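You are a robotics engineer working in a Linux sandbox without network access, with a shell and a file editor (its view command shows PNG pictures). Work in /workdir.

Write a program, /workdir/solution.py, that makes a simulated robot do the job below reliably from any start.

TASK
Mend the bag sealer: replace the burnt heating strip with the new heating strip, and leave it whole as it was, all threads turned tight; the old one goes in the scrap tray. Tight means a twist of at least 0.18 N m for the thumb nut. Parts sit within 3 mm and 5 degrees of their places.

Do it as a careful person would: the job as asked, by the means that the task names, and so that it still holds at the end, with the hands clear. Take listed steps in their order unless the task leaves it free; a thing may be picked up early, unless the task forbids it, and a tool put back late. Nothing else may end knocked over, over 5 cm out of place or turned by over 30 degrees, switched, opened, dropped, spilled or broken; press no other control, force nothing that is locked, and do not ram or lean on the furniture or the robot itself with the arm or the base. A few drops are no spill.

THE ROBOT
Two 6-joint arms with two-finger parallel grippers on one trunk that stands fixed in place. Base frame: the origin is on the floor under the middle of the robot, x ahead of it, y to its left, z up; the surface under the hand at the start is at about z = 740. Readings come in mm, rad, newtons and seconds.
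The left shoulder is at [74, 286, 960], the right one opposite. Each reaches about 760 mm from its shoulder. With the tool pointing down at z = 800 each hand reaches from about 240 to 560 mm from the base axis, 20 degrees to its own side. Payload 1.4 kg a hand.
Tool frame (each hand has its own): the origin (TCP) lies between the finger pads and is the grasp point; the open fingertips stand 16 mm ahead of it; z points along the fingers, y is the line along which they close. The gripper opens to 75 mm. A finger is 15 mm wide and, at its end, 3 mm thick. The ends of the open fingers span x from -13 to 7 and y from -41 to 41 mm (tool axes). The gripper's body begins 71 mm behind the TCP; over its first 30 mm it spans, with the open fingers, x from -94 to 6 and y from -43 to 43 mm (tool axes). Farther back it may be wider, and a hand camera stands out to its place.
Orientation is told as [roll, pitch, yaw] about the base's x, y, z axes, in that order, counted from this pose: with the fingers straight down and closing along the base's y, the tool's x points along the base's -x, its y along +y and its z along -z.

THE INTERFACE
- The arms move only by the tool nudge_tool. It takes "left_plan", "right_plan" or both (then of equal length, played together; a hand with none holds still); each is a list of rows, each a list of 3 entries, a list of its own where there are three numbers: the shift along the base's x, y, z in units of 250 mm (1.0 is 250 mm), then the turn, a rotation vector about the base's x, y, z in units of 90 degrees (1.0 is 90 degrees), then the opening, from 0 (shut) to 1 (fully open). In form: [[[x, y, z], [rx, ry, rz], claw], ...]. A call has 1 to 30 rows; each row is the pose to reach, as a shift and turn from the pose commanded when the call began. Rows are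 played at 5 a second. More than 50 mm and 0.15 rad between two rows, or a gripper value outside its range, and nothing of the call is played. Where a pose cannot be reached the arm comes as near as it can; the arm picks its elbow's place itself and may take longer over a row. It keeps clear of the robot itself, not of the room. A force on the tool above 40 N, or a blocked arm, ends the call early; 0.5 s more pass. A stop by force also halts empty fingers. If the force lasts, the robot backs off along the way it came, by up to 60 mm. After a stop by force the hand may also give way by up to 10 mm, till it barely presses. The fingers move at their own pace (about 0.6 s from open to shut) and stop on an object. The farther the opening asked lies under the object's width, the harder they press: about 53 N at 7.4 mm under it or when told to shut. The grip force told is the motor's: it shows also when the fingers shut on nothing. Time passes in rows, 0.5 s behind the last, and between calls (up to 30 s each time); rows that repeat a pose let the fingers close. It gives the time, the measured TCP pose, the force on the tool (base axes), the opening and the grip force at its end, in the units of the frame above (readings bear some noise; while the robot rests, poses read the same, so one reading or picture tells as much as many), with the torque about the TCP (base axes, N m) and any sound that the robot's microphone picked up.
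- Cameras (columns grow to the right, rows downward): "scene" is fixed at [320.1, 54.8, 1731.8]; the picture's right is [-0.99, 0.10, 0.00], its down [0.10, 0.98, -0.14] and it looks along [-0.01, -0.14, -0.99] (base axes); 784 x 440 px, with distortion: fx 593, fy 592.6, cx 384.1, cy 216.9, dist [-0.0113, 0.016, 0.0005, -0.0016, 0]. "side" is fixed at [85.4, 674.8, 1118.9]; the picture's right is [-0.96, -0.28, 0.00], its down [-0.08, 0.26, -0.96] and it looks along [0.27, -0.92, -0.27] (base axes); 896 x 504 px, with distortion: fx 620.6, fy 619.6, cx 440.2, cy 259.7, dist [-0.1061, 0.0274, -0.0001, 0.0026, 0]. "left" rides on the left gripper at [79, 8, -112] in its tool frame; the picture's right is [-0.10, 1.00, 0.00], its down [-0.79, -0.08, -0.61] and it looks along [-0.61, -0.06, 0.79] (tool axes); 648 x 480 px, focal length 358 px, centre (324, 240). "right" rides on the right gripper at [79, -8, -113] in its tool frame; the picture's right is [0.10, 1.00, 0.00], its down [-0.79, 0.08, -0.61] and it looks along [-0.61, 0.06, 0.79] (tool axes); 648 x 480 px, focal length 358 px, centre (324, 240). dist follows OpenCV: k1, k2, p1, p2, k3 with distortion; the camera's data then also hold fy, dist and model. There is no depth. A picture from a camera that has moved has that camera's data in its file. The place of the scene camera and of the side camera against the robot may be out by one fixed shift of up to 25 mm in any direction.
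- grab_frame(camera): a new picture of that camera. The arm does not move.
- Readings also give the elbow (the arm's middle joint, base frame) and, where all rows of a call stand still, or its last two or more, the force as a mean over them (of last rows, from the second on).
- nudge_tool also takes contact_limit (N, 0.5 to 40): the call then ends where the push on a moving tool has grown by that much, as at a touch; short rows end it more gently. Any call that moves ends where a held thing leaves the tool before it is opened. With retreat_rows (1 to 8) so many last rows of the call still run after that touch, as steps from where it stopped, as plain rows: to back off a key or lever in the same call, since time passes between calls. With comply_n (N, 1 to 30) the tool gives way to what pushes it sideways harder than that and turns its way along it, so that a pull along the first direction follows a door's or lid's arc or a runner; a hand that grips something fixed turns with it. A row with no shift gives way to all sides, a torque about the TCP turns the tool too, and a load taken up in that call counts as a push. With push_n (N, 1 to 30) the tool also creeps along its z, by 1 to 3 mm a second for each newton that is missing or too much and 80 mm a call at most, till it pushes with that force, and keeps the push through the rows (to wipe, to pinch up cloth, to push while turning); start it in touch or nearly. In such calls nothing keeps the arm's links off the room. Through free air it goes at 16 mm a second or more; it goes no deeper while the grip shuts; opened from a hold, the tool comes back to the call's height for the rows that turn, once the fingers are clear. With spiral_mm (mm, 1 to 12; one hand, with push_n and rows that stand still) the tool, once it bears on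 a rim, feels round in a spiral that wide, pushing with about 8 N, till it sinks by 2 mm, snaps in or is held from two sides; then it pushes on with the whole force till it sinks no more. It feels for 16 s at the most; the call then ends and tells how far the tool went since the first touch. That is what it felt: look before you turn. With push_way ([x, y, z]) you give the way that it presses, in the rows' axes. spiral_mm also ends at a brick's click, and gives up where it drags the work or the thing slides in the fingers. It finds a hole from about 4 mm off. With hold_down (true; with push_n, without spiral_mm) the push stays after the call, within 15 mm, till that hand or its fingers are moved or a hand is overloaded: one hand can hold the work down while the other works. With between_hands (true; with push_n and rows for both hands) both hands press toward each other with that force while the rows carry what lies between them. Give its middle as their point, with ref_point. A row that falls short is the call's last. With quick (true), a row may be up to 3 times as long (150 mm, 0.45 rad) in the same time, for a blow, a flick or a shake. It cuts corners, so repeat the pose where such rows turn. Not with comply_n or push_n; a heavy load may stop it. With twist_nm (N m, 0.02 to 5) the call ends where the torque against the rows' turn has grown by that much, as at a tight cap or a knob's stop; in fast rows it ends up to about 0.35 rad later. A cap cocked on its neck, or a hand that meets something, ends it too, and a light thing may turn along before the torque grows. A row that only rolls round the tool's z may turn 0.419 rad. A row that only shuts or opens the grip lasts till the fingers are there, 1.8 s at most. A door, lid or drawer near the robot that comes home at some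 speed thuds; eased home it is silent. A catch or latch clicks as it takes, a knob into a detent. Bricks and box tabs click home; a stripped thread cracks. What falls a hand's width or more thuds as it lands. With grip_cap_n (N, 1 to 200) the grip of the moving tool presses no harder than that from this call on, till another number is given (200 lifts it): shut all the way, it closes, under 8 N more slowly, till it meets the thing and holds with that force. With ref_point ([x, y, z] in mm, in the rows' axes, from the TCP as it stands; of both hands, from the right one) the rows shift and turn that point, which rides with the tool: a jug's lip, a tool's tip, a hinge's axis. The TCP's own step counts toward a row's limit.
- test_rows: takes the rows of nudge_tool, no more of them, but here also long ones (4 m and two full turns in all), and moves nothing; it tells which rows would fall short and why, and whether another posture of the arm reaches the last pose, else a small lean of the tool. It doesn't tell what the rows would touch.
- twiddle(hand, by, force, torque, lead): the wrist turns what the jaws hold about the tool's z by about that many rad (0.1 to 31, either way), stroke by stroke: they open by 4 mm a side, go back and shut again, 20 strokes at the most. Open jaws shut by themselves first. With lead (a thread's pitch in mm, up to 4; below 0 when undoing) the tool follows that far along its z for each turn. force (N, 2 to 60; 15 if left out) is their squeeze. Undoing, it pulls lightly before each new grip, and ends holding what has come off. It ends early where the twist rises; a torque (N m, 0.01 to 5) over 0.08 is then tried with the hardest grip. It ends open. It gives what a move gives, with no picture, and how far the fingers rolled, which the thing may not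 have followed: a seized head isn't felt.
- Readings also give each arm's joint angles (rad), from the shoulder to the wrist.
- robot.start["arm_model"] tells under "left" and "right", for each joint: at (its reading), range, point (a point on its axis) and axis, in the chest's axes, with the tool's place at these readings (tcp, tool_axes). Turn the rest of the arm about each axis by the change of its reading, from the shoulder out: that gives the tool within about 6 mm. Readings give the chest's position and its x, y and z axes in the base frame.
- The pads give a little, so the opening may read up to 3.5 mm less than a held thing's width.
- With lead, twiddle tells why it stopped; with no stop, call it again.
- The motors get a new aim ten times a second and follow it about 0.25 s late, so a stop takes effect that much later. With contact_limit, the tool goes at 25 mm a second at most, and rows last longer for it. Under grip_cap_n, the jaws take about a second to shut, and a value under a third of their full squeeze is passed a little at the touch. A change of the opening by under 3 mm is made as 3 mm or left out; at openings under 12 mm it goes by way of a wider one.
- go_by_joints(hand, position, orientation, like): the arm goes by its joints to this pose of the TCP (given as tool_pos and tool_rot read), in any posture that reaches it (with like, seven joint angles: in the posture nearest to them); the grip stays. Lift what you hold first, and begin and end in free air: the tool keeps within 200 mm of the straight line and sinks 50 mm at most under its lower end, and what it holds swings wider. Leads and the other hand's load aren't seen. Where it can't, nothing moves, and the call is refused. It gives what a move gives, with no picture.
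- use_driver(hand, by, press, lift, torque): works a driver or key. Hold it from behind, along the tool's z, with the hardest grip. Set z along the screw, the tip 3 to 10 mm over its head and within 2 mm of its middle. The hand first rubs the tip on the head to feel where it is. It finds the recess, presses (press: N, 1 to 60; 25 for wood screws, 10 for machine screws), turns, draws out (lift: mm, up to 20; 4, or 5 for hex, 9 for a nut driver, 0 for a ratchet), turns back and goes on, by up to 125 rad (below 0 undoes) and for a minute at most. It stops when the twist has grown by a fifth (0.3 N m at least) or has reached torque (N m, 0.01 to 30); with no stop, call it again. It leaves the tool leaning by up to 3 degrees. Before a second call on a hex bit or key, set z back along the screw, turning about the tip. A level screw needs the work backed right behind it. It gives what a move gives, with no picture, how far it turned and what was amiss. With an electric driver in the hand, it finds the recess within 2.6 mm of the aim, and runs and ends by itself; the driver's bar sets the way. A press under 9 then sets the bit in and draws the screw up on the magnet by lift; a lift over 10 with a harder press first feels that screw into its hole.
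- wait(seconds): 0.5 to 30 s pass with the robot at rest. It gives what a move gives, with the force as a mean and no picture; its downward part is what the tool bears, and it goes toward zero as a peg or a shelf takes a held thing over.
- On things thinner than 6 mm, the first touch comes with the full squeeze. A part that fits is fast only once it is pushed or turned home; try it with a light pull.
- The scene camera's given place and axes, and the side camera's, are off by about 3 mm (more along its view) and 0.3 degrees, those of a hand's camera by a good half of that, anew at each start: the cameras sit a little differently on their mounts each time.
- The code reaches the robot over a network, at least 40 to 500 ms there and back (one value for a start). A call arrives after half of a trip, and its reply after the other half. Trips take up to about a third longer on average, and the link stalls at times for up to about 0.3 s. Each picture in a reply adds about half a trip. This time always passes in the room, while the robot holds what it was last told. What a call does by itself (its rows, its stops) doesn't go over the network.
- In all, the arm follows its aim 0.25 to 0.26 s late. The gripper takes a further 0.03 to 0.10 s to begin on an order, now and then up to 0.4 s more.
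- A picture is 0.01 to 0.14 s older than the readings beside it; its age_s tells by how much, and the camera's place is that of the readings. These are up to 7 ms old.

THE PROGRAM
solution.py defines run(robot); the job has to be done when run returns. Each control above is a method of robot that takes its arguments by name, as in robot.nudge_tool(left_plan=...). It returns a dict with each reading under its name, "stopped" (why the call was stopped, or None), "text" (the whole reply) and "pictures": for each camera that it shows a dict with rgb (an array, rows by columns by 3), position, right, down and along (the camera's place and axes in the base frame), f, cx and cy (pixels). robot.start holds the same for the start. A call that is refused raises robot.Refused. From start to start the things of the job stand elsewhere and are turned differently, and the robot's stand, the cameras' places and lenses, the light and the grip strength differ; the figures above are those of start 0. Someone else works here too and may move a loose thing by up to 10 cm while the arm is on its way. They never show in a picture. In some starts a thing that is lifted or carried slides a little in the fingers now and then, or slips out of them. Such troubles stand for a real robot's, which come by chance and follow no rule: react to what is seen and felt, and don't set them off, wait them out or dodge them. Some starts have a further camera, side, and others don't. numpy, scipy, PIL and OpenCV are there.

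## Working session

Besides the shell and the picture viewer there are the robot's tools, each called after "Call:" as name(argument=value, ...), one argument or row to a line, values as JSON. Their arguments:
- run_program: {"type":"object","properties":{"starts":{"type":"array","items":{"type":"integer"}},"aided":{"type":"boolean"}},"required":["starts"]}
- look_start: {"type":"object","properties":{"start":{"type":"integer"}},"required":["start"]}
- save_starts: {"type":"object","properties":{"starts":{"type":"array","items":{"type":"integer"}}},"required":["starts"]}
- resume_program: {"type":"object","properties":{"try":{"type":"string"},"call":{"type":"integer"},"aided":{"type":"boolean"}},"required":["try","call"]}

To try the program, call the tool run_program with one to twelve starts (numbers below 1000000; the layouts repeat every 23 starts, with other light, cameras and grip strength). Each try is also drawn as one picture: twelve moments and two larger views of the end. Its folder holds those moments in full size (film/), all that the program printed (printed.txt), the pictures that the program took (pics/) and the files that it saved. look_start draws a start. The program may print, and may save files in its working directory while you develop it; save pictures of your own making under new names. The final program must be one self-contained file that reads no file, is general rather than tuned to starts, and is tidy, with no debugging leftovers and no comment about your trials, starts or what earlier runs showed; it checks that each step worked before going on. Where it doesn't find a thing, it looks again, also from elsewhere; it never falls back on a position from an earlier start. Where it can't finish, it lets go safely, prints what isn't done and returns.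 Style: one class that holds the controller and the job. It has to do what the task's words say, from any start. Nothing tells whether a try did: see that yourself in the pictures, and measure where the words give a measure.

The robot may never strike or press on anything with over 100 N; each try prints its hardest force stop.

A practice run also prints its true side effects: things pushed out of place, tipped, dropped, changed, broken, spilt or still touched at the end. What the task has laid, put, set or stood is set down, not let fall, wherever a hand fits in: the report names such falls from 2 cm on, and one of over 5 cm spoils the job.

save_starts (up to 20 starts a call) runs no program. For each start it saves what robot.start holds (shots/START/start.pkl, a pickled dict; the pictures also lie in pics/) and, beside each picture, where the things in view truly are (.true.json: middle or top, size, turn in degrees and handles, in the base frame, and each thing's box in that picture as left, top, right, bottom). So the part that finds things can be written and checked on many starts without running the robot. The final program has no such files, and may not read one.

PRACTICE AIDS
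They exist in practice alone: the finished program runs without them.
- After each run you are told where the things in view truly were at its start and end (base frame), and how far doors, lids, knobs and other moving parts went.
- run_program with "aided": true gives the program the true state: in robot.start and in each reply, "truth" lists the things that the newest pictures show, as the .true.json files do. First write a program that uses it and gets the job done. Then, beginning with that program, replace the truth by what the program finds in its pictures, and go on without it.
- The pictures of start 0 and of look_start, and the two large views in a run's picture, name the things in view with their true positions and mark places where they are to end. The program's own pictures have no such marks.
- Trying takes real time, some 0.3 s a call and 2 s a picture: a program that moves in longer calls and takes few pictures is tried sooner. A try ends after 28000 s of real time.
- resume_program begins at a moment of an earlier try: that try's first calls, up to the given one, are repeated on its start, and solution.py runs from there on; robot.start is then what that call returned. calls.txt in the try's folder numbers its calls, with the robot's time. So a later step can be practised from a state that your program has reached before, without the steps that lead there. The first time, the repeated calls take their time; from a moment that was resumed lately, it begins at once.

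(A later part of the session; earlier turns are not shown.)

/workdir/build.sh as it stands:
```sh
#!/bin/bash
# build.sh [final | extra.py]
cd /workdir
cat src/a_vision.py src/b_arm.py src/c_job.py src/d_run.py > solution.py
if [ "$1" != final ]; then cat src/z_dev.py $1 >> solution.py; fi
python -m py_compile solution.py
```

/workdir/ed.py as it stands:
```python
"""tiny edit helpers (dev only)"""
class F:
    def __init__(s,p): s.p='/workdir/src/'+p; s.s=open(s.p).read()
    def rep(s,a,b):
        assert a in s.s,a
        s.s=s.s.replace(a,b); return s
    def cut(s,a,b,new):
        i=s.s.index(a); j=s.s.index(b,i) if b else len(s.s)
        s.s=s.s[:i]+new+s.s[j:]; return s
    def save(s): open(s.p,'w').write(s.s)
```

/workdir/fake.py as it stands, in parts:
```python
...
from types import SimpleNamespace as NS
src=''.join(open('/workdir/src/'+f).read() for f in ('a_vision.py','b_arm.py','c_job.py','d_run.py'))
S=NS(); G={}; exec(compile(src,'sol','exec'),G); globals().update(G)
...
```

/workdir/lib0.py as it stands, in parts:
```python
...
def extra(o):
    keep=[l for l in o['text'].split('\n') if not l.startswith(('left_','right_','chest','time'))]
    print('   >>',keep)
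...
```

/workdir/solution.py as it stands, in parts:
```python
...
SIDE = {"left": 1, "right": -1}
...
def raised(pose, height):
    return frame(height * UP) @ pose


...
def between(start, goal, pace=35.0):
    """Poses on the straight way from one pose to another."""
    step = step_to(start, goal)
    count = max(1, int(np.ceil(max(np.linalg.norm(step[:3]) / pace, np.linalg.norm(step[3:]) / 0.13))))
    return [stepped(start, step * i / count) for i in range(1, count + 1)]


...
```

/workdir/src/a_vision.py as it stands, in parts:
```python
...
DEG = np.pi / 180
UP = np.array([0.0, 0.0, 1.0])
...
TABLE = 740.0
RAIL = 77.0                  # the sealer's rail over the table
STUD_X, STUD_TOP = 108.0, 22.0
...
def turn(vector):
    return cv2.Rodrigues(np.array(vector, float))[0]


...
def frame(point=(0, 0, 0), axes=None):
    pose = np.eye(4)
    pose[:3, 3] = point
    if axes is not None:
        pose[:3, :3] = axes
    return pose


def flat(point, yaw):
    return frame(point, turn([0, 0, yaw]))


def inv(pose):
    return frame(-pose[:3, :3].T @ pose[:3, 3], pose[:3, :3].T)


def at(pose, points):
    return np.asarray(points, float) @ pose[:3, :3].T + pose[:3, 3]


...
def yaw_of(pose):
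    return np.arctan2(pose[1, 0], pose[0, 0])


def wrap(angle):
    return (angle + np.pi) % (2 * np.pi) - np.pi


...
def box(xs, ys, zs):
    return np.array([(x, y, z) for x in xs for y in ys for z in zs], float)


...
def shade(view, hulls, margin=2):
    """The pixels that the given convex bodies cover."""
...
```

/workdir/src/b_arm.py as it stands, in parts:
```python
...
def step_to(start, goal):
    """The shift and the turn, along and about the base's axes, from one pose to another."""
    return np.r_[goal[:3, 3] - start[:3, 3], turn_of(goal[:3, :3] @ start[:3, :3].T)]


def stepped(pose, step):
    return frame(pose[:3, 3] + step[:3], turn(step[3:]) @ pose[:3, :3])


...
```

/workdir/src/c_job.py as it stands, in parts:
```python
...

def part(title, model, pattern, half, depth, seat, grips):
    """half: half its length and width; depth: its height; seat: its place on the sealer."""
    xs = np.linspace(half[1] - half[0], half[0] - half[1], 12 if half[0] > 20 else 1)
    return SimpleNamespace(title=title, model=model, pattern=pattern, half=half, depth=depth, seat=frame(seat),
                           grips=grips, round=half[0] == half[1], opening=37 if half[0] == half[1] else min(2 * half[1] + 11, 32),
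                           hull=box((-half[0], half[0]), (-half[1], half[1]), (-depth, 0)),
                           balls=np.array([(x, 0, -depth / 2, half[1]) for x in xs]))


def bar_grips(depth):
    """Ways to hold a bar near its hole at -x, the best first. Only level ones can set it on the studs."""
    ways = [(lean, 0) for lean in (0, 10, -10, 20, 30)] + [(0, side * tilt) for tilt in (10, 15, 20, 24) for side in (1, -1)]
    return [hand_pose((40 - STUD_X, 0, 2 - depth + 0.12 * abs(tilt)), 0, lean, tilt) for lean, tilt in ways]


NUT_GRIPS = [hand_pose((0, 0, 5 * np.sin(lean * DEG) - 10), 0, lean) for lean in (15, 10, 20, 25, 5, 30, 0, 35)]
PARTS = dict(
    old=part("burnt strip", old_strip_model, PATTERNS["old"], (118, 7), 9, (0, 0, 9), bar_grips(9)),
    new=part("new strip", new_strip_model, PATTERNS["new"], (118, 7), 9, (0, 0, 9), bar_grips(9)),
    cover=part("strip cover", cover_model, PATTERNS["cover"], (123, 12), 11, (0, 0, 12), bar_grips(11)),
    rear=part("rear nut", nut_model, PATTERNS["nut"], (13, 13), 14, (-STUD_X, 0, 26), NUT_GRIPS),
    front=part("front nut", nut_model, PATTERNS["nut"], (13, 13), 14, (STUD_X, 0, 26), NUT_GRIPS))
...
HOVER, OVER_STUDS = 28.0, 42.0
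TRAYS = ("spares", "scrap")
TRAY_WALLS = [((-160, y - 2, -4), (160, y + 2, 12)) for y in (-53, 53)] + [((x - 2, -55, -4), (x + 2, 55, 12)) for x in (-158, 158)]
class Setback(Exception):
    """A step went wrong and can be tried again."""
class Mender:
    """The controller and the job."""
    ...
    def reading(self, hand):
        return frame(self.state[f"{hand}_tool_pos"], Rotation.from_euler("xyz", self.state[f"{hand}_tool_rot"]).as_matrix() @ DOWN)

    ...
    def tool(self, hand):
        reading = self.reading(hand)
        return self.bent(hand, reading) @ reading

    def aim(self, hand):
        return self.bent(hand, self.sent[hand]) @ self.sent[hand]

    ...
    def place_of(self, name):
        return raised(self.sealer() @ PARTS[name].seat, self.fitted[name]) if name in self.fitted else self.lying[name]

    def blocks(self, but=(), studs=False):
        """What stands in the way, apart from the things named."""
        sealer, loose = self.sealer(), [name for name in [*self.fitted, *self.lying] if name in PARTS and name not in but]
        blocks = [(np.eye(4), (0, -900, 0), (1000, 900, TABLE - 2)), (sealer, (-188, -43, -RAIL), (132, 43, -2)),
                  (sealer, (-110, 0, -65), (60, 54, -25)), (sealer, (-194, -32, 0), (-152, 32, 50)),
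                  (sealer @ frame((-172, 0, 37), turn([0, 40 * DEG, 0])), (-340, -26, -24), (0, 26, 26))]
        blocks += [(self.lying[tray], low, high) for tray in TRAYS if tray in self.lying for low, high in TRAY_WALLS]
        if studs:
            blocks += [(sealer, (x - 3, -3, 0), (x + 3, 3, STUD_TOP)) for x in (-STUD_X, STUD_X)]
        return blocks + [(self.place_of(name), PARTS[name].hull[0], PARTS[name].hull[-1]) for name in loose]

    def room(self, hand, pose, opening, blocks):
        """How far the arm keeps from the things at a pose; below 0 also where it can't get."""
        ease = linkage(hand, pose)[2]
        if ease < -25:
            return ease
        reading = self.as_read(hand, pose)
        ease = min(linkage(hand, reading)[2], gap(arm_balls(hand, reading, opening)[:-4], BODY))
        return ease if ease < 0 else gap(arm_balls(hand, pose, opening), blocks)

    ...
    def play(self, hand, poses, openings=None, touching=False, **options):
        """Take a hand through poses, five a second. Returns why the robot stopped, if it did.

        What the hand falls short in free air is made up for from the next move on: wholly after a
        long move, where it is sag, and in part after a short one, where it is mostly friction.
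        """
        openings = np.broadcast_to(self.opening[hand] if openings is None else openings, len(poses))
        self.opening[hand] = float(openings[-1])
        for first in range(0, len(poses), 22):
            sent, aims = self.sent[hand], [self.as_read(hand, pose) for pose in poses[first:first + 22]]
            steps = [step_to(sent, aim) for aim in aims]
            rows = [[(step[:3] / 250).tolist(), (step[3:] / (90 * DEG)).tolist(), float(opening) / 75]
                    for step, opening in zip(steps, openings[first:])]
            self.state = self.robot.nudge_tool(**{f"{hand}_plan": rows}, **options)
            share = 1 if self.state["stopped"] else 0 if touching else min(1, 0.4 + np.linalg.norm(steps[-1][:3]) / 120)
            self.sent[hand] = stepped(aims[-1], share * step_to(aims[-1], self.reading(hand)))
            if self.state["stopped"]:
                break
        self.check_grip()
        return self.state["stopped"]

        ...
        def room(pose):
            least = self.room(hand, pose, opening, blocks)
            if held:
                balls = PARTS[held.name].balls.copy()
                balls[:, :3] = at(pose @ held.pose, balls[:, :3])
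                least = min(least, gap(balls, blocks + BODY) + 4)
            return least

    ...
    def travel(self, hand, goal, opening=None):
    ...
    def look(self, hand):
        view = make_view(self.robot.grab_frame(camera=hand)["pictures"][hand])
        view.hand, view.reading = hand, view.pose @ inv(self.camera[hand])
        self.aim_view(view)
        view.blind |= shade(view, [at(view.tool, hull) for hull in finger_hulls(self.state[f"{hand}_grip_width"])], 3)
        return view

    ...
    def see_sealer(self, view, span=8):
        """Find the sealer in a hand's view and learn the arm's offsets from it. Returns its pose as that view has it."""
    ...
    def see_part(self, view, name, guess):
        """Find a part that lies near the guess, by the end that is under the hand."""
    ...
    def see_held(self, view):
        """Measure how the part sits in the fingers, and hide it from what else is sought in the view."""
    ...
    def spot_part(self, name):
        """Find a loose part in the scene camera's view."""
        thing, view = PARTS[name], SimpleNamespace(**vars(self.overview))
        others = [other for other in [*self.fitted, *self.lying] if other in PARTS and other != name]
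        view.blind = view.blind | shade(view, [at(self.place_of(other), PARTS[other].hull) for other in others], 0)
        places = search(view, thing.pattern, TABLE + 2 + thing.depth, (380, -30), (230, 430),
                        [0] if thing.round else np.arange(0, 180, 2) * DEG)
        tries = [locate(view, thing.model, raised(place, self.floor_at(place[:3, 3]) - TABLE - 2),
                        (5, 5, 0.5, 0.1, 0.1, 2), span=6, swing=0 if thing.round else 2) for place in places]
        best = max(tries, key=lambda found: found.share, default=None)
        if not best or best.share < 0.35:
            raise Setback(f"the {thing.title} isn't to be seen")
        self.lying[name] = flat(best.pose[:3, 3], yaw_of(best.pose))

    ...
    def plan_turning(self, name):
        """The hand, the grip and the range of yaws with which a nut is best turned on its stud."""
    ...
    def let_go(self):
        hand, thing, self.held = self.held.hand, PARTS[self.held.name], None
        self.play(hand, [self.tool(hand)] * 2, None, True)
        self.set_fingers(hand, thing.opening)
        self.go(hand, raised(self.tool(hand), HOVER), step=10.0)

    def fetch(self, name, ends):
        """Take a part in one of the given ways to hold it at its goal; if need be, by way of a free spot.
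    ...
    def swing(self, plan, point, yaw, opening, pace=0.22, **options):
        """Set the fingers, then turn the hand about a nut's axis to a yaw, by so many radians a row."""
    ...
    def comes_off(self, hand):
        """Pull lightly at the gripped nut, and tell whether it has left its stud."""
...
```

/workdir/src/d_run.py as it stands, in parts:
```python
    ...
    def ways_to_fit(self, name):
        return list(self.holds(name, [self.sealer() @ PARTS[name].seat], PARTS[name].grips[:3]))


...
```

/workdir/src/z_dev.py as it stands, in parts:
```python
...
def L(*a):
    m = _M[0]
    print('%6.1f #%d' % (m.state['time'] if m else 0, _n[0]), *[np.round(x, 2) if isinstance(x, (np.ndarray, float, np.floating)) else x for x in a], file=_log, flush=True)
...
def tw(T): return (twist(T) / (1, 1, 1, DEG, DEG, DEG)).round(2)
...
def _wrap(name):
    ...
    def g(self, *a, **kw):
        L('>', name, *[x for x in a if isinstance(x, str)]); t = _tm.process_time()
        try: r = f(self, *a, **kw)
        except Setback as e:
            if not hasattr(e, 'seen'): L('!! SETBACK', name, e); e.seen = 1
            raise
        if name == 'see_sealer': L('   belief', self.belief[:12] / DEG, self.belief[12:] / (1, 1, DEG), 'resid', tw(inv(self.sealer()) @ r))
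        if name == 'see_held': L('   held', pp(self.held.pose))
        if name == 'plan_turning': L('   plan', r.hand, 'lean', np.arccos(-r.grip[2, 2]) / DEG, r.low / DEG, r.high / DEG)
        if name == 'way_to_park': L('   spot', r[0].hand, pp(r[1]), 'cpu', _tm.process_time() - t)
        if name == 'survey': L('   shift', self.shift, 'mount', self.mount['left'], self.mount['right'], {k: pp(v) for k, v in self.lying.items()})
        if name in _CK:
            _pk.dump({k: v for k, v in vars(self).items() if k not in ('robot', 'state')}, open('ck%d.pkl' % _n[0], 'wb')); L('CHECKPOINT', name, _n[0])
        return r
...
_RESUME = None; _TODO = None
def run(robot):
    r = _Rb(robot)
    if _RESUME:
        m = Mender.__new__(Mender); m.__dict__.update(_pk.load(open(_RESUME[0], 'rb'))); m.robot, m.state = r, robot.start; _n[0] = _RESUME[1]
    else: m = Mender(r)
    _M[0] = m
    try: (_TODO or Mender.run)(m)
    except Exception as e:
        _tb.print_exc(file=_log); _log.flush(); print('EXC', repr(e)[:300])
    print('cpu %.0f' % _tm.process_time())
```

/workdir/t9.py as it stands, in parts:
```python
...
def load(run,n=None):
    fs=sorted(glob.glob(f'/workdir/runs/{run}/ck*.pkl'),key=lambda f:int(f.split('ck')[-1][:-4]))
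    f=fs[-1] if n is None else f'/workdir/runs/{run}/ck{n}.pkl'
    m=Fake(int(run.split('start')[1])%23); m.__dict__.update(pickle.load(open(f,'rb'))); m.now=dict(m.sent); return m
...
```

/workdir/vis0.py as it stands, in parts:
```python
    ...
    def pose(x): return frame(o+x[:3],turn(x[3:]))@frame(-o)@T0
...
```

```bash
cd /workdir && cat mont.py | head -20; grep 'locate' runs/015_start20/log.txt | grep -v finger | cut -c1-150 | tail -n 14
```

```text
import sys,cv2,numpy as np
def mont(files,cols,out,scale=1.0):
    ims=[cv2.imread(f) if isinstance(f,str) else f for f in files]
    h=max(i.shape[0] for i in ims); w=max(i.shape[1] for i in ims)
    rows=(len(ims)+cols-1)//cols
    M=np.zeros((rows*h,cols*w,3),np.uint8)
    for k,i in enumerate(ims):
        M[k//cols*h:k//cols*h+i.shape[0],k%cols*w:k%cols*w+i.shape[1]]=i
    if scale!=1: M=cv2.resize(M,None,fx=scale,fy=scale,interpolation=cv2.INTER_AREA if scale<1 else cv2.INTER_CUBIC)
    cv2.imwrite(out,M)
if __name__=='__main__':
    mont(sys.argv[4:],int(sys.argv[2]),sys.argv[1],float(sys.argv[3]))
  30.1 #16   locate 11 new_strip_model span 6 share 0.53 chg [ 1.1   0.93 -0.   -0.   -0.   -0.18] sd [0.48 0.24 0.5  0.1  0.1  0.15]
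  37.8 #18   locate 12 sealer_model span 8 share 0.95 chg [ 3.45  5.13  2.67 -0.2  -0.82  0.04] sd [0.16 0.21 0.22 0.11 0.25 0.26]
  39.7 #20   locate 13 sealer_model span 8 share 0.93 chg [ 0.74  0.41  1.8  -0.09 -0.47  0.16] sd [0.15 0.22 0.23 0.11 0.24 0.27]
 180.9 #66   locate 14 nut_model span 0 share 0.79 chg [ 0.52  0.04 -1.08 -0.41 -0.59  0.  ] sd [0.56 0.09 0.3  0.6  0.55 0.01]
 195.3 #75   locate 15 sealer_model span 8 share 0.94 chg [-0.14  0.7  -0.98  0.41  0.01  0.27] sd [0.06 0.2  0.27 0.1  0.14 0.11]
 334.5 #117   locate 16 nut_model span 0 share 0.84 chg [-0.27 -0.02 -0.63 -0.39 -0.24 -0.  ] sd [0.4  0.1  0.36 0.62 0.58 0.01]
 352.2 #126   locate 17 sealer_model span 8 share 0.85 chg [-2.54 -0.29 -0.15  1.8   0.3   0.11] sd [0.06 0.04 0.22 0.2  0.19 0.03]
 364.9 #133   locate 18 cover_model span 8 share 0.87 chg [ 0.41  0.19 -0.27 -0.41  0.77 -0.3 ] sd [0.67 0.26 0.98 1.14 2.31 0.39]
 376.1 #140   locate 19 sealer_model span 8 share 0.85 chg [ 0.53  0.27 -0.12 -0.13  0.21  0.01] sd [0.05 0.04 0.18 0.24 0.22 0.03]
 387.8 #146   locate 20 old_strip_model span 8 share 0.76 chg [ 1.27  0.08  1.27 -0.1   1.12 -0.09] sd [0.16 0.11 1.28 0.76 1.17 0.16]
 406.0 #156   locate 21 old_strip_model span 8 share 0.9 chg [ 0.44 -0.15 -0.39  0.01  0.39 -0.46] sd [0.14 0.05 0.57 0.6  0.39 0.04]
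 416.6 #162   locate 22 old_strip_model span 8 share 0.86 chg [ 0.57  0.07  1.73 -0.18 -0.73  0.31] sd [0.17 0.22 1.16 1.67 1.02 0.14]
 430.7 #170   locate 23 new_strip_model span 8 share 0.93 chg [-7.47  9.95 -1.28 -0.08  0.07 -0.39] sd [0.12 0.07 0.56 0.59 0.43 0.05]
 432.4 #172   locate 24 new_strip_model span 8 share 0.94 chg [-1.08 -0.08  0.13  0.02  0.11 -0.21] sd [0.13 0.04 0.54 0.59 0.44 0.03]
```

```bash
cd /workdir && R=runs/015_start20; python mont.py v/a.png 3 0.8 $R/fit014.jpg $R/fit017.jpg $R/fit018.jpg $R/fit019.jpg $R/fit020.jpg $R/fit023.jpg
```

```text
(no output)
```

View /workdir/v/a.png

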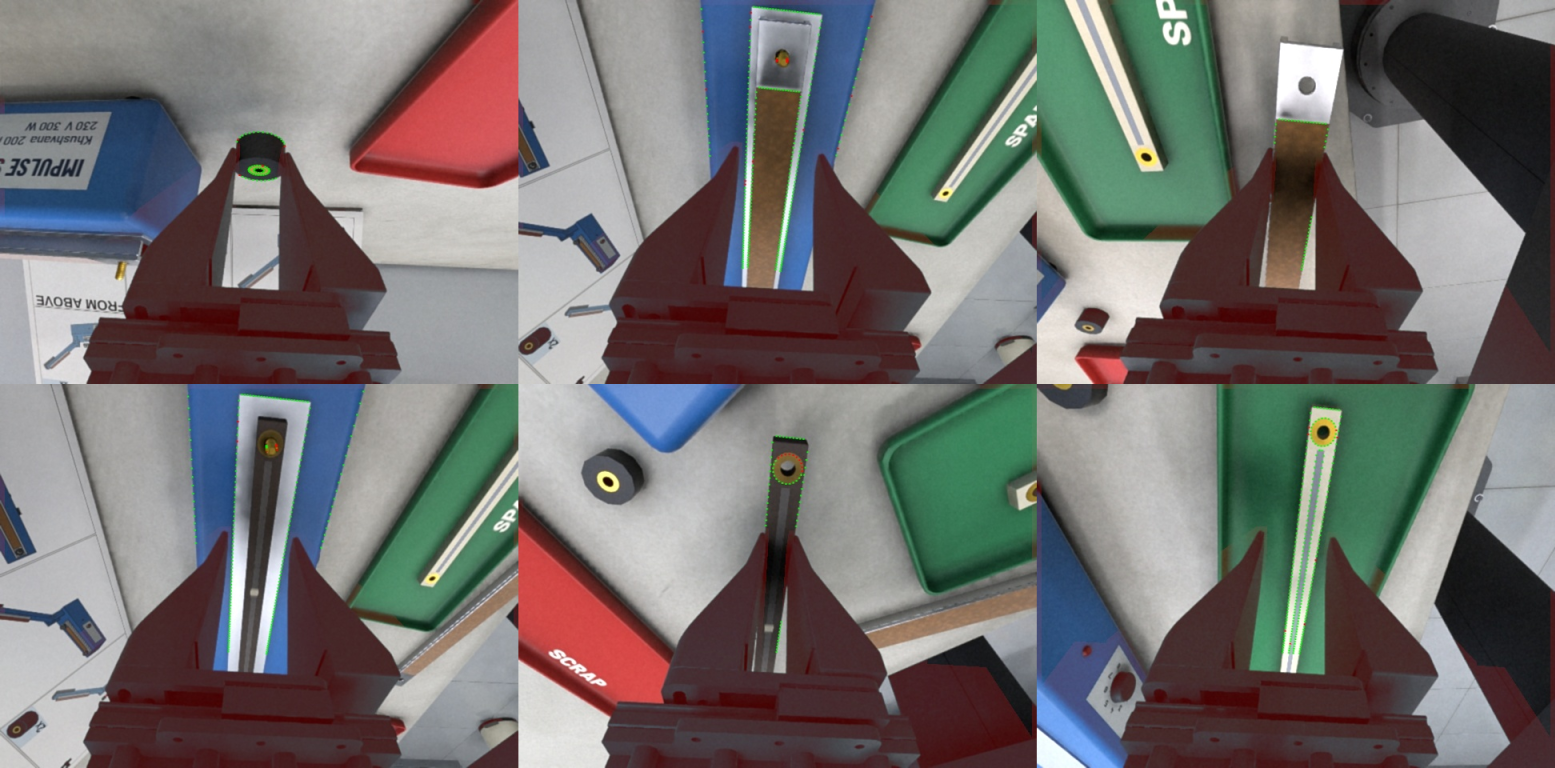

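```bash
cd /workdir
python - <<'EOF'
from ed import F
f=F('a_vision.py')
f.rep('''def wrap(angle):''','''def level(pose, about):
    """The level pose that agrees with a slightly tilted one at a point of its own."""
    return flat(at(pose, about), yaw_of(pose)) @ frame(np.negative(about))


def wrap(angle):''')
f.save()
f=F('c_job.py')
f.rep('''        view.blind = view.blind | shade(view, [at(self.place_of(other), PARTS[other].hull) for other in others], 0)
''','''        view.blind = view.blind | shade(view, [at(pose, box(*zip(low, high))) for pose, low, high in self.sealer_blocks()]
                                        + [at(self.place_of(other), PARTS[other].hull) for other in others], 0)
''')
f.cut("    def blocks(self, but","    def room(",'''    def sealer_blocks(self):
        sealer = self.sealer()
        return [(sealer, (-188, -43, -RAIL), (132, 43, -2)), (sealer, (-110, 0, -65), (60, 54, -25)),
                (sealer, (-194, -32, 0), (-152, 32, 50)),
                (sealer @ frame((-172, 0, 37), turn([0, 40 * DEG, 0])), (-340, -26, -24), (0, 26, 26))]

    def blocks(self, but=(), studs=False):
        """What stands in the way, the table first, apart from the parts named."""
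        parts = [name for name in [*self.fitted, *self.lying] if name in PARTS and name not in but]
        return ([(np.eye(4), (0, -900, 0), (1000, 900, TABLE - 2))] + self.sealer_blocks()
                + [(self.place_of(name), PARTS[name].hull[0], PARTS[name].hull[-1]) for name in parts]
                + [(self.lying[tray], low, high) for tray in TRAYS if tray in self.lying for low, high in TRAY_WALLS]
                + [(self.sealer(), (x - 3, -3, 0), (x + 3, 3, STUD_TOP)) for x in (-STUD_X, STUD_X) if studs])

''')
f.rep('def part(title, model, pattern, half, depth, seat, grips):\n    """half: half its length and width; depth: its height; seat: its place on the sealer."""',
      'def part(title, model, pattern, half, depth, seat, catch, grips):\n    """half: half its length and width; depth: its height; seat: its place on the sealer;\n    catch: how high over its seat it is when a stud begins to enter it."""')
f.rep("grips=grips, round","catch=catch, grips=grips, round")
f.rep("(0, 0, 9), bar_grips(9))","(0, 0, 9), 22, bar_grips(9))").rep("(0, 0, 12), bar_grips(11))","(0, 0, 12), 12, bar_grips(11))").rep("0, 26), NUT_GRIPS)","0, 26), 10, NUT_GRIPS)")
f.s+='''
    # ------------------------------------------------------------ onto the studs

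    def sight(self, goal):
        """Look at the held part and the sealer together. Returns the goal on the sealer as the hand has it."""
        thing, view = PARTS[self.held.name], self.look(self.held.hand)
        self.see_held(view)
        seat = self.see_sealer(view) @ thing.seat
        yaw = yaw_of(goal) + (0 if thing.round else wrap(2 * (yaw_of(seat) - yaw_of(goal))) / 2)
        return level(seat @ flat((0, 0, 0), yaw - yaw_of(seat)), thing.hole)

    def hole_off(self, goal):
        """From the held part's near hole to where it is at a goal."""
        hole = PARTS[self.held.name].hole
        return at(goal, hole) - at(self.tool(self.held.hand) @ self.held.pose, hole)

    def carry(self, poses, **options):
        """Take the held part through poses."""
        hand, poses = self.held.hand, [pose @ inv(self.held.pose) for pose in poses]
        return self.play(hand, between(self.aim(hand), poses[0], 5.0) + poses[1:] + poses[-1:], **options)

    def onto_stud(self, goal, tilt):
        """Bring the held part's near hole down over its stud, its far end tilted up. Returns the goal, seen anew."""
        thing = PARTS[self.held.name]

        def over(height, shift=(0, 0, 0)):
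            return frame(shift) @ raised(goal, height) @ frame(thing.hole, turn([0, -tilt, 0])) @ frame(-thing.hole)

        for attempt in range(5):
            for _ in range(3):
                self.carry([over(thing.catch + 4)])
                goal = self.sight(goal)
                L('   above', self.hole_off(goal))
                if np.linalg.norm(self.hole_off(goal)[:2]) < 1.0:
                    break
            for radius in (0.8, 2.5 + 0.5 * attempt):
                self.carry([over(thing.catch - min(k - 3, 7), radius * np.array([np.cos(k), np.sin(k), 0]) * (k < 14))
                            for k in range(0 if radius < 1 else 8, 15)], touching=True)
                goal = self.sight(goal)
                L('   down', radius, self.hole_off(goal))
                if -self.hole_off(goal)[2] < thing.catch - 2.5 and np.linalg.norm(self.hole_off(goal)[:2]) < 2:
                    return goal
        raise Setback(f"the {thing.title} doesn't go onto its stud")

    def install(self, name, goal):
        """Put a bar onto both studs."""
        thing, hand = PARTS[name], self.held.hand
        self.travel(hand, raised(goal, OVER_STUDS) @ inv(self.held.pose))
        tilt = 3 * DEG
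        goal = self.onto_stud(self.sight(goal), tilt)
        poses = []
        for k in range(22):
            down = min(1, k / 16)
            near = thing.catch - 7 - down * 3
            far = thing.catch - 7 + 2 * STUD_X * tilt - down * (2 * STUD_X * tilt + 4)
            sway = 0.7 * DEG * np.sin(k * np.pi / 3) * (3 <= k < 19)
            poses.append(raised(goal, near) @ frame(thing.hole, turn([0, 0, sway]) @ turn([0, (near - far) / 2 / STUD_X, 0])) @ frame(-thing.hole))
        self.carry(poses, touching=True)
        goal = self.sight(goal)
        L('   both', tw(inv(goal) @ self.tool(hand) @ self.held.pose))
        self.carry([raised(goal, -1)], touching=True)
        goal = self.sight(goal)
        L('   seat', tw(inv(goal) @ self.tool(hand) @ self.held.pose))
        self.fitted[name] = 0.0
        self.let_go()
        view = self.look(hand)
        seen = self.see_sealer(view)
        L('   after', tw(inv(level(seen @ thing.seat @ flat((0, 0, 0), yaw_of(goal) - yaw_of(seen)), thing.hole)) @ self.see_part(view, name, goal)))
'''
f.rep("catch=catch, grips=grips,","catch=catch, hole=np.array([0 if half[0] == half[1] else -STUD_X, 0, -depth / 2]), grips=grips,")
f.save()
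f=F('z_dev.py')
f.rep("if name == 'see_sealer': L('   belief'","if name == 'see_sealer' and 0: L('   belief'").rep("        L('>', name,","        if not name.startswith('see'): L('>', name,").rep("; t = _tm.process_time()\n","\n        t = _tm.process_time()\n")
f.save()
EOF
cat > res.sh <<'EOF'
#!/bin/bash
# res.sh run ck 'python body using m'   -> builds solution.py for resume_program
cd /workdir
{ echo "_RESUME = ('/workdir/runs/$1/ck$2.pkl', $2)"; echo "def _TODO(m):"; echo "$3" | sed 's/^/    /'; } > /tmp/extra.py
./build.sh /tmp/extra.py
EOF
chmod +x res.sh
# make resume generic: pick the checkpoint by the robot's time
python - <<'EOF'
s=open('/workdir/src/z_dev.py').read()
s=s.replace("""        m = Mender.__new__(Mender); m.__dict__.update(_pk.load(open(_RESUME[0], 'rb'))); m.robot, m.state = r, robot.start; _n[0] = _RESUME[1]""",
"""        import glob
        def dist(f):
            d = _pk.load(open(f, 'rb'))
            return sum(np.linalg.norm(d['sent'][h][:3, 3] - robot.start[h + '_tool_pos']) for h in SIDE) + (abs(d['_t'] - robot.start['time']) * 10 if '_t' in d else 0)
        f = min([f for pat in _RESUME for f in glob.glob('/workdir/runs/' + pat + '.pkl')], key=dist); print('resume', f[14:], round(dist(f), 1))
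        m = Mender.__new__(Mender); m.__dict__.update(_pk.load(open(f, 'rb'))); m.robot, m.state = r, robot.start; _n[0] = int(f.split('ck')[-1][:-4])""")
s=s.replace("_pk.dump({k: v","self._t = self.state['time']; _pk.dump({k: v")
open('/workdir/src/z_dev.py','w').write(s)
EOF
cat > res.sh <<'EOF'
#!/bin/bash
# res.sh "'015_start4/ck149', ..." 'python body using m'   -> builds solution.py for resume_program
cd /workdir
{ echo "_RESUME = [$1]"; echo "def _TODO(m):"; echo "$2" | sed 's/^/    /'; } > /tmp/extra.py
./build.sh /tmp/extra.py
EOF
./res.sh "'015_start4/ck149','015_start14/ck194','015_start20/ck176'" "m.install('new', m.ways_to_fit('new')[0].pose)
m.install('cover', m.fetch('cover', m.ways_to_fit('cover')).pose)"
```

```text
(no output)
```

Call:
resume_program(
  try="015_start4",
  call=149,
  aided=true,
)

```text
start 4: the program ran to its end; ended at 448 s after 50 calls; force stops 0; side effects: none; picture: runs/016_start4/film.png
truly, at the start (base frame, mm): bag sealer middle [442.0, -47.0, 803.0], turned -97.0 degrees; new heating strip middle [243.0, -80.0, 748.0], turned 88.0 degrees; strip cover middle [450.0, -20.0, 823.0], turned -97.0 degrees; thumb nut middle [463.0, 87.0, 836.0], turned -97.0 degrees; thumb nut middle [436.0, -127.0, 836.0], turned -97.0 degrees; scrap tray top [344.0, 268.0, 744.0], turned 178.0 degrees; sealer arm middle [410.0, -319.0, 958.0], turned to 140.0 degrees (shut 0.0, open 140.0); spares tray middle [248.0, -53.0, 748.0], turned -90.0 degrees; scrap tray middle [344.0, 268.0, 748.0], turned 178.0 degrees
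truly, at the end (base frame, mm): bag sealer middle [442.0, -47.0, 803.0], turned -97.0 degrees; new heating strip middle [450.0, -19.0, 821.0], turned 83.0 degrees; strip cover middle [449.0, -19.0, 823.0], turned -97.0 degrees; thumb nut middle [465.0, 157.0, 747.0], turned -46.0 degrees; thumb nut middle [527.0, -127.0, 747.0], turned -131.0 degrees; burnt heating strip middle [349.0, 264.0, 748.0], turned -2.0 degrees; scrap tray top [344.0, 268.0, 744.0], turned 178.0 degrees; spares tray middle [248.0, -53.0, 748.0], turned -90.0 degrees; sealer arm middle [411.0, -320.0, 958.0], turned to 140.0 degrees (shut 0.0, open 140.0); bag sealer leaflet middle [675.0, 57.0, 873.0], turned -85.0 degrees; scrap tray middle [344.0, 268.0, 748.0], turned 178.0 degrees
truly, parts that move: sealer arm turns from 0 (shut) to 140 (open) degrees: 140 at the start, 140 to 140 on the way, 140 at the end
resume 015_start4/ck149.pkl 1.3
cpu 6
```

```bash
cd /workdir; sed 's/ sd \[.*//; s/ M\[[^]]*\]//; s/nudge //' runs/016_start4/log.txt | grep -v 'sealer_model' | cut -c1-140
```

```text
 379.5 #149 > install new
 381.8 #150   r n8 d[202.7  59.5  87.5] r[ 0.5 -0.6 -5.7]  -> [437.0, -82.1, 876.7] F[-0.5, 0.1, -0.9] w13.0 51N 
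 381.8 #151   locate 1 new_strip_model span 8 share 0.83 chg [ 0.7   0.11  0.13  0.14 -0.73 -0.11]
 381.8 #151    held [-65.2  -0.1   8.6] [-179.6    0.6 -179.9]
 384.0 #152   r n5 d[  1.6  -4.2 -14.4] r[ 2.3 -0.   0.1]  -> [439.3, -87.5, 859.0] F[0.6, -0.1, 0.3] w13.0 51N 
 384.0 #153   locate 3 new_strip_model span 8 share 0.86 chg [-0.14 -0.04  0.06 -0.14  0.37  0.05]
 384.0 #153    held [-65.1  -0.    9. ] [-179.7    0.2 -179.9]
 384.0 #153    above [ -0.37   1.88 -22.95]
 385.5 #154   r n2 d[-0.1  1.1  2.1] r[ 0.6 -0.   0. ]  -> [438.9, -86.9, 858.6] F[-0.7, 0.0, -0.1] w13.0 50N 
 385.5 #155   locate 5 new_strip_model span 8 share 0.89 chg [ 0.02  0.03 -0.15  0.16  0.08  0.03]
 385.5 #155    held [-65.1   0.    9.2] [-179.6    0.1 -180. ]
 385.5 #155    above [ -0.15   1.22 -22.  ]
 387.1 #156   r n2 d[-0.3  0.5  1.9] r[ 0.2 -0.3  0. ]  -> [439.6, -86.3, 861.9] F[0.8, 0.4, 0.4] w13.0 51N 
 387.1 #157   locate 7 new_strip_model span 8 share 0.87 chg [-0.09 -0.03 -0.08 -0.2   0.35  0.03]
 387.1 #157    held [-65.1   0.    9.7] [-179.8   -0.2  180. ]
 387.1 #157    above [ -1.04   1.   -25.29]
 391.4 #158   r n16 d[ -0.5   0.6 -10.5] r[0.4 0.1 0.1]  -> [439.5, -85.5, 854.5] F[0.3, 0.0, -0.2] w13.0 51N 
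 391.4 #159   locate 9 new_strip_model span 8 share 0.87 chg [ 0.09  0.   -0.09 -0.08 -0.21  0.03]
 391.4 #159    held [-65.2   0.1   9.6] [-179.8   -0.   180. ]
 391.4 #159    down 0.8 [ -1.13  -0.13 -16.92]
 396.9 #160   r n22 d[-0.1  0.6 -5.6] r[-3.4  0.6 -0. ]  -> [439.2, -83.6, 852.0] F[-0.4, -0.6, -0.4] w13.0 51N 
 397.8 #161   r n1 d[0. 0. 0.] r[0. 0. 0.]  -> [439.2, -83.6, 852.0] F[-0.4, -0.1, -0.6] w13.0 51N 
 397.8 #162   locate 11 new_strip_model span 8 share 0.88 chg [-0.05 -0.02  0.21 -0.06 -0.07  0.04]
 397.8 #162    held [-65.1   0.1   9.3] [-179.9    0.1  179.9]
 397.8 #162    both [ 0.64 -1.27 18.64 -0.03 -0.93 -0.14]
 399.7 #163   r n4 d[ -0.4   0.8 -13. ] r[0.2 0.  0.1]  -> [439.4, -82.9, 838.6] F[0.0, -0.9, -0.3] w13.0 51N 
 399.7 #164   locate 13 new_strip_model span 8 share 0.88 chg [ 0.23  0.01  0.04  0.06 -0.81 -0.04]
 399.7 #164    held [-65.2   0.1   8.3] [-179.8    0.9  180. ]
 399.7 #164    seat [ 1.55 -1.59  6.06  0.01 -1.75 -0.19]
 401.3 #165   r n2 d[1.4 1.1 5.3] r[ 0.9 -0.2 -0.1]  -> [439.9, -83.5, 840.1] F[0.2, 0.2, 0.4] w13.0 51N 
 402.8 #166   r n3 d[ 0. -0. -0.] r[-0. -0. -0.]  -> [440.2, -82.8, 840.1] F[0.2, 0.7, 0.2] w25.0 0N 
 404.2 #167   r n4 d[ 0.8  0.1 29.5] r[0.3 0.  0.1]  -> [440.7, -83.0, 867.1] F[-0.6, 1.2, 0.4] w25.0 0N 
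 404.2 #168   locate 16 new_strip_model span 8 share 0.81 chg [ 0.68 -0.64 -2.96 -0.04  0.64 -0.18]
 404.2 #168    after [ 1.23 -0.19 -3.59 -0.04  0.64 -0.18]
 404.2 #168 CHECKPOINT install 168
 404.2 #168 > fetch cover
 404.2 #168 > approach cover
 407.2 #169   r n9 d[-89.6  69.3 -82.3] r[-1.5  0.9 -0.5]  -> [352.3, -11.1, 792.1] F[0.3, -1.3, 0.5] w39.8 0N 
 407.2 #170   locate 17 cover_model span 8 share 0.91 chg [ 1.88  3.26 -0.04 -0.03 -0.33  0.14]
 408.8 #171   r n3 d[ -4.4  -0.2 -18.9] r[-1.   0.3 -0. ]  -> [348.6, -12.7, 773.0] F[0.0, -1.0, 0.6] w31.9 0N 
 410.4 #172   r n5 d[ -0.4   0.8 -15.9] r[ 0.   0.1 -0. ] {'contact_limit': 15} -> [348.4, -12.2, 757.0] F[-0.5, -0.4, 1.9] w31.9 0N 
 411.9 #173   r n3 d[ 0. -0. -0.] r[-0. -0. -0.]  -> [348.6, -12.0, 757.0] F[0.7, 0.1, 1.9] w23.5 51N 
 411.9 #173 > lift
 414.2 #174   r n8 d[ 0.7 -0.7 27.8] r[-0.2  0.   0. ]  -> [345.9, -15.4, 776.3] F[-0.3, 0.0, -1.6] w23.5 51N 
 414.2 #174 CHECKPOINT lift 174
 414.2 #174 > install cover
 416.7 #175   r n9 d[ 91.1 -71.8  97. ] r[ 1.1 -1.1  0.5]  -> [438.1, -87.0, 878.6] F[-0.3, 0.5, -0.8] w23.5 51N 
 416.7 #176   locate 18 cover_model span 8 share 0.86 chg [ 0.93  0.1   1.5  -0.41 -0.3   0.29]
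 416.7 #176    held [-67.5   0.5   4.7] [179.6   0.5 179.7]
 419.1 #177   r n7 d[  0.1  -0.5 -27.3] r[2.8 0.2 0. ]  -> [437.4, -86.1, 850.0] F[0.2, 1.2, -0.8] w23.5 50N 
 419.1 #178   locate 20 cover_model span 8 share 0.86 chg [-0.04 -0.    0.05 -0.31  0.08 -0.01]
 419.1 #178    held [-67.4   0.6   4.8] [179.3   0.4 179.7]
 419.1 #178    above [  0.81  -1.69 -14.85]
 420.6 #179   r n2 d[ 0.9 -1.3  1. ] r[ 0.4  0.3 -0.3]  -> [437.6, -86.9, 849.2] F[0.8, 0.7, 0.1] w23.5 51N 
 420.6 #180   locate 22 cover_model span 8 share 0.86 chg [-0.07 -0.01  0.14  0.06 -0.   -0.  ]
 420.6 #180    held [-67.4   0.5   4.7] [179.4   0.4 179.7]
 420.6 #180    above [  0.91  -0.99 -13.44]
 422.1 #181   r n2 d[ 0.5 -0.4  1.2] r[ 0.  -0.1 -0.1]  -> [438.3, -87.6, 851.0] F[-0.8, 0.5, -0.5] w23.5 51N 
 422.1 #182   locate 24 cover_model span 8 share 0.86 chg [-0.1   0.01  0.23  0.16  0.03 -0.05]
 422.1 #182    held [-67.3   0.5   4.5] [179.5   0.3 179.8]
 422.1 #182    above [  0.48  -0.13 -15.58]
 426.4 #183   r n16 d[  0.1   0.1 -11.1] r[-0.  -0.2  0.1]  -> [440.5, -86.9, 842.5] F[-0.1, -0.4, 0.6] w23.5 51N 
 426.4 #184   locate 26 cover_model span 8 share 0.73 chg [ 1.55  0.1  -0.3   0.12 -3.67  0.51]
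 426.4 #184    held [-67.9   1.2   0.4] [179.6   4.  179.2]
 426.4 #184    down 0.8 [-2.35 -1.94 -4.47]
 429.1 #185   r n8 d[-0.2 -0.3 -0.5] r[-3.7  0.5 -0.5]  -> [440.6, -87.0, 844.7] F[-1.2, -0.3, 0.4] w23.5 51N 
 429.1 #186   locate 28 cover_model span 8 share 0.86 chg [-0.58 -0.22 -0.96 -0.06  2.59 -0.68]
 429.1 #186    held [-68.1   0.1   4.5] [179.6   1.4 179.9]
 429.1 #186    down 2.5 [-1.94 -0.56 -9.73]
 431.0 #187   r n4 d[-0.3  0.3 12.4] r[ 2.6 -0.4  0.8]  -> [438.1, -87.8, 850.0] F[-0.3, 0.9, -1.0] w23.5 51N 
 431.0 #188   locate 30 cover_model span 8 share 0.86 chg [-0.6   0.13  1.07 -0.1   0.25  0.12]
 431.0 #188    held [-67.5   0.4   3.8] [179.5   1.2 179.8]
 431.0 #188    above [  0.28   0.08 -14.88]
 435.3 #189   r n16 d[  0.4  -0.  -10.6] r[ 0.4 -0.1 -0.2]  -> [439.5, -87.8, 843.2] F[0.6, 0.1, -0.7] w23.5 51N 
 435.3 #190   locate 32 cover_model span 8 share 0.73 chg [ 0.59 -0.06 -0.62 -0.01 -0.83  0.12]
 435.3 #190    held [-67.9   0.5   3.4] [179.5   2.  179.7]
 435.3 #190    down 0.8 [-1.37 -0.31 -6.27]
 440.8 #191   r n22 d[-0.1  0.5 -5.3] r[-4.1  0.7 -0.1]  -> [438.9, -86.6, 839.2] F[-0.3, -0.9, -1.1] w23.5 51N 
 441.6 #192   r n1 d[0. 0. 0.] r[0. 0. 0.]  -> [438.9, -86.6, 839.2] F[0.2, 0.2, -0.5] w23.5 51N 
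 441.6 #193   locate 34 cover_model span 8 share 0.86 chg [-0.24 -0.11 -0.21 -0.03  1.02 -0.21]
 441.6 #193    held [-67.9   0.1   4.8] [179.4   1.  179.9]
 441.6 #193    both [ 0.01 -1.59  4.69 -0.05  0.42 -0.25]
 443.1 #194   r n2 d[-0.7  0.8 -2.2] r[ 1.3 -0.2  0.4]  -> [439.6, -86.4, 833.8] F[-0.5, 1.0, 0.7] w23.5 51N 
 443.1 #195   locate 36 cover_model span 8 share 0.86 chg [ 0.08  0.01 -0.35 -0.56  0.07  0.02]
 443.1 #195    held [-68.    0.3   5.3] [178.9   0.9 179.9]
 443.1 #195    seat [ 1.09 -1.39 -0.7  -0.71 -0.19  0.13]
 444.7 #196   r n2 d[2.  0.1 0.7] r[ 0.2 -0.2  0. ]  -> [440.1, -86.8, 835.4] F[-1.3, -0.4, -0.4] w23.5 51N 
 445.9 #197   r n3 d[ 0. -0.  0.] r[-0. -0. -0.]  -> [440.5, -86.4, 835.4] F[0.3, 0.0, 0.0] w32.4 0N 
 447.3 #198   r n4 d[ 0.9 -0.  29.6] r[ 0.2 -0.  -0.1]  -> [442.1, -85.7, 864.9] F[2.2, 1.2, 0.5] w32.4 0N 
 447.3 #199   locate 39 cover_model span 8 share 0.91 chg [ 1.31 -1.23 -2.2  -0.1   0.13  0.13]
 447.3 #199    after [ 1.59 -0.08 -2.11 -0.1   0.13  0.13]
 447.3 #199 CHECKPOINT install 199
```

```bash
cd /workdir && cat > x2.txt <<'EOF'
name='new'; goal=m.ways_to_fit(name)[0].pose; thing=PARTS[name]; hand=m.held.hand
def test(name,goal):
    thing=PARTS[name]
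    m.travel(hand, raised(goal, OVER_STUDS) @ inv(m.held.pose)); goal=m.sight(goal); h0=m.held.pose.copy()
    for off in [(0,0),(1.5,0),(-1.5,0),(2.5,0),(-2.5,0),(3.5,0),(-3.5,0),(0,1.5),(0,-1.5),(0,2.5),(0,-2.5),(0,3.5)]:
        def over(h): return raised(goal,h)@frame((*off,0))@frame(thing.hole,turn([0,-4*DEG,0]))@frame(-thing.hole)
        m.carry([over(thing.catch+10)]); m.carry([over(thing.catch+2.5)]); 
        a=-goal[:3,:3].T@m.hole_off(goal)
        m.carry([over(thing.catch-k) for k in range(0,11,2)],touching=True)
        b=-goal[:3,:3].T@m.hole_off(goal)
        F=m.state[hand+'_force']
        m.sight(goal); L('RES',name,off,a,b,F,tw(inv(h0)@m.held.pose)); m.held.pose=h0.copy()
    return goal
goal=test('new',goal)
m.install('new',goal)
test('cover',m.fetch('cover', m.ways_to_fit('cover')).pose)
EOF
./res.sh "'015_start4/ck149'" "$(cat x2.txt)"
```

```text
(no output)
```

Call:
resume_program(
  try="015_start4",
  call=149,
)

```text
start 4: the program ran to its end; ended at 554 s after 126 calls; force stops 0; side effects: strip cover is still touched; picture: runs/017_start4/film.png
truly, at the start (base frame, mm): bag sealer middle [442.0, -47.0, 803.0], turned -97.0 degrees; new heating strip middle [243.0, -80.0, 748.0], turned 88.0 degrees; strip cover middle [450.0, -20.0, 823.0], turned -97.0 degrees; thumb nut middle [463.0, 87.0, 836.0], turned -97.0 degrees; thumb nut middle [436.0, -127.0, 836.0], turned -97.0 degrees; scrap tray top [344.0, 268.0, 744.0], turned 178.0 degrees; sealer arm middle [410.0, -319.0, 958.0], turned to 140.0 degrees (shut 0.0, open 140.0); spares tray middle [248.0, -53.0, 748.0], turned -90.0 degrees; scrap tray middle [344.0, 268.0, 748.0], turned 178.0 degrees
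truly, at the end (base frame, mm): bag sealer middle [442.0, -47.0, 803.0], turned -97.0 degrees; new heating strip middle [452.0, -21.0, 833.0], turned 81.0 degrees; strip cover middle [445.0, -20.0, 844.0], turned -98.0 degrees; thumb nut middle [465.0, 157.0, 747.0], turned -46.0 degrees; thumb nut middle [527.0, -127.0, 747.0], turned -131.0 degrees; burnt heating strip middle [349.0, 264.0, 748.0], turned -2.0 degrees; scrap tray top [344.0, 268.0, 744.0], turned 178.0 degrees; spares tray middle [248.0, -53.0, 748.0], turned -90.0 degrees; sealer arm middle [411.0, -320.0, 958.0], turned to 140.0 degrees (shut 0.0, open 140.0); bag sealer leaflet middle [675.0, 57.0, 873.0], turned -85.0 degrees; scrap tray middle [344.0, 268.0, 748.0], turned 178.0 degrees
truly, parts that move: sealer arm turns from 0 (shut) to 140 (open) degrees: 140 at the start, 140 to 140 on the way, 140 at the end
resume 015_start4/ck149.pkl 1.3
cpu 11
```

```bash
cd /workdir; grep 'RES\|both\|seat\|after\|down\|above' runs/017_start4/log.txt | cut -c8-170
```

```text
#155 RES new (0, 0) [-0.76 -0.45 22.28] [ 1.   -1.56 15.47] [0.6, 1.7, -0.1] [-0.09  0.11 -0.8  -0.02  0.6   0.1 ]
#159 RES new (1.5, 0) [ 2.19 -1.77 27.95] [ 1.49 -0.08 13.56] [0.6, 0.8, -0.2] [-0.03  0.17 -1.09  0.09  0.63  0.15]
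#163 RES new (-1.5, 0) [-0.13 -0.28 28.32] [-0.23 -1.31 15.8 ] [-0.8, 0.0, -0.2] [ 0.04  0.18 -0.57 -0.16  0.28  0.16]
#167 RES new (2.5, 0) [ 2.42 -1.02 28.56] [ 2.95 -0.45 13.16] [0.0, -0.9, -0.1] [-0.    0.2  -0.38 -0.17  0.21  0.19]
#171 RES new (-2.5, 0) [-1.22 -0.49 25.98] [-3.16  0.46 20.83] [1.9, 1.8, 5.2] [ 0.04  0.21 -0.27 -0.26  0.1   0.19]
#175 RES new (3.5, 0) [ 2.46 -0.13 25.71] [ 3.03 -0.64 18.22] [0.4, -0.5, 0.5] [ 0.05  0.24 -0.89 -0.22  0.45  0.21]
#179 RES new (-3.5, 0) [-2.   -0.25 25.95] [-3.48  0.65 20.94] [0.5, 1.9, 4.1] [ 0.12  0.24 -0.39 -0.07  0.12  0.21]
#183 RES new (0, 1.5) [ 0.5   0.88 27.  ] [ 1.96  0.77 15.62] [-0.2, -0.6, -0.3] [-0.    0.31 -1.76 -0.24  1.    0.26]
#187 RES new (0, -1.5) [ 1.01 -1.08 26.86] [ 0.69 -1.07 13.77] [-0.5, 0.5, -1.0] [ 0.1   0.23 -0.05 -0.15 -0.07  0.21]
#191 RES new (0, 2.5) [ 0.55  1.42 27.14] [ 0.07  1.62 20.9 ] [0.5, 0.7, 3.1] [ 0.14  0.2   0.43 -0.09 -0.36  0.19]
#195 RES new (0, -2.5) [ 0.77 -3.2  27.48] [ 0.44 -3.24 20.98] [0.2, 0.6, 3.4] [ 0.11  0.24 -0.21 -0.36  0.05  0.21]
#199 RES new (0, 3.5) [-0.41  2.95 24.45] [-0.95  3.33 21.01] [1.0, 1.1, 4.0] [ 0.09  0.22  0.19 -0.08 -0.08  0.21]
#203    above [  1.72  -1.4  -24.01]
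#205    above [  0.77  -0.94 -26.46]
#207    above [ -0.48  -0.26 -27.7 ]
#209    down 0.8 [ -0.26   0.09 -14.55]
#212    both [ 0.44 -3.64 18.83  0.44 -1.45 -1.05]
#214    seat [ 0.31 -3.56 13.85 -0.12 -3.85 -1.02]
#218    after [-0.41 -2.12  2.11  0.02 -0.32 -1.17]
#231 RES cover (0, 0) [ 1.37 -0.03 15.72] [ 1.   -1.28  9.05] [-0.2, -0.1, 2.8] [ 0.44 -0.09  1.09  0.01 -1.55 -0.05]
#235 RES cover (1.5, 0) [ 2.16 -0.89 17.64] [ 1.69 -0.82  9.78] [0.0, -0.7, 4.0] [ 0.45 -0.05  3.83  0.31 -3.63 -0.02]
#239 RES cover (-1.5, 0) [-1.44  0.49 15.79] [-0.76 -1.35  9.41] [0.0, 0.5, 2.1] [ 0.01 -0.01  0.6   0.19 -0.86 -0.04]
#243 RES cover (2.5, 0) [ 2.11 -1.37 17.6 ] [ 2.09 -0.24  9.63] [1.0, -0.2, 2.7] [ 0.37 -0.07  1.59 -0.15 -2.04 -0.03]
#247 RES cover (-2.5, 0) [-2.52  0.43 14.76] [-2.45  0.28 13.31] [1.1, 1.3, 3.3] [-0.18 -0.16  0.46  0.13 -0.31 -0.15]
#251 RES cover (3.5, 0) [ 3.13 -0.09 16.61] [ 4.4  -1.41 13.49] [0.7, 1.0, 4.4] [ 0.38 -0.15  1.03  0.23 -1.4  -0.06]
#255 RES cover (-3.5, 0) [-2.92  0.22 15.94] [-3.16 -0.24 13.07] [1.2, 1.5, 4.1] [-0.02 -0.26  1.06 -0.05 -0.84 -0.24]
#259 RES cover (0, 1.5) [ 0.39 -0.82 19.73] [ 1.66 -1.22  8.73] [-0.3, -0.5, 2.1] [ 0.32 -0.12  6.53  0.19 -5.13 -0.09]
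#263 RES cover (0, -1.5) [ 0.4  -2.08 16.82] [ 1.56 -2.07  9.41] [-1.2, -1.4, 1.1] [ 0.43 -0.22  4.26 -0.16 -3.66 -0.16]
#267 RES cover (0, 2.5) [ 0.09  2.44 15.08] [ 0.19  2.61 13.23] [1.4, 0.6, 6.3] [-0.   -0.04 -0.55 -0.14  0.18 -0.11]
#271 RES cover (0, -2.5) [ 0.99 -1.16 17.2 ] [ 1.4  -3.17 13.13] [0.1, 0.9, 4.5] [ 0.34 -0.27  0.84 -0.05 -1.15 -0.2 ]
#275 RES cover (0, 3.5) [-0.41  2.5  16.06] [ 0.11  3.15 13.01] [1.2, 1.1, 5.2] [-0.06 -0.1  -0.48 -0.29  0.28 -0.16]
```

```bash
cd /workdir && python - <<'EOF'
from ed import F
f=F('c_job.py')
f.cut('''            share = 1 if self.state["stopped"]''','''            if self.state["stopped"]:
                break''','''            share = np.r_[np.full(3, min(1, 0.4 + np.linalg.norm(steps[-1][:3]) / 120)), 1, 1, 1]
            share = 1 if self.state["stopped"] else 0 if touching else share
            self.sent[hand] = stepped(aims[-1], share * step_to(aims[-1], self.reading(hand)))
''')
f.save()
EOF
cat > x3.txt <<'EOF'
name='front'; plan=m.plan_turning(name); hand=plan.hand; thing=PARTS[name]
m.fetch(name,[plan])
m.travel(hand, raised(plan.pose, HOVER) @ inv(m.held.pose))
goal=m.onto_stud(m.sight(plan.pose),0)
def nut():
    return [(t['centre'],t['yaw'],t['tilt']) for t in m.robot.truth if t['name']=='thumb nut' and t['centre'][2]>800] if m.robot.truth else None
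for d in (8,-8,0):
    m.carry([frame((d,0,0))@raised(goal,3)],touching=True); L('RES probe',d,m.hole_off(goal))
point=goal[:3,3]+2*UP
m.held=None
m.swing(plan,point,plan.high,17); L('RES',nut())
for k in range(22):
    m.swing(plan,point,plan.low,17 if k<12 else 22.5,0.22 if k<12 else 0.14); 
    M=m.state[hand+'_moment']; z=m.tool(hand)[2,3]; e=step_to(m.tool(hand),m.aim(hand))
    m.robot.grab_frame(camera='scene') if k%3==0 or k>12 else 0
    L('RES',k,nut(),'M',M,'lag',e[5]/DEG,'z',z,m.state[hand+'_finger_force'])
    if abs(M[2])>0.5: break
    if k<3: L('RES off',m.comes_off(hand))
    point=point-(0.3 if k>3 else 0)*UP+(1*UP if k<3 else 0)
    m.swing(plan,point,plan.high,37)
EOF
./res.sh "'016_start4/ck199'" "$(cat x3.txt)"
```

```text
(no output)
```

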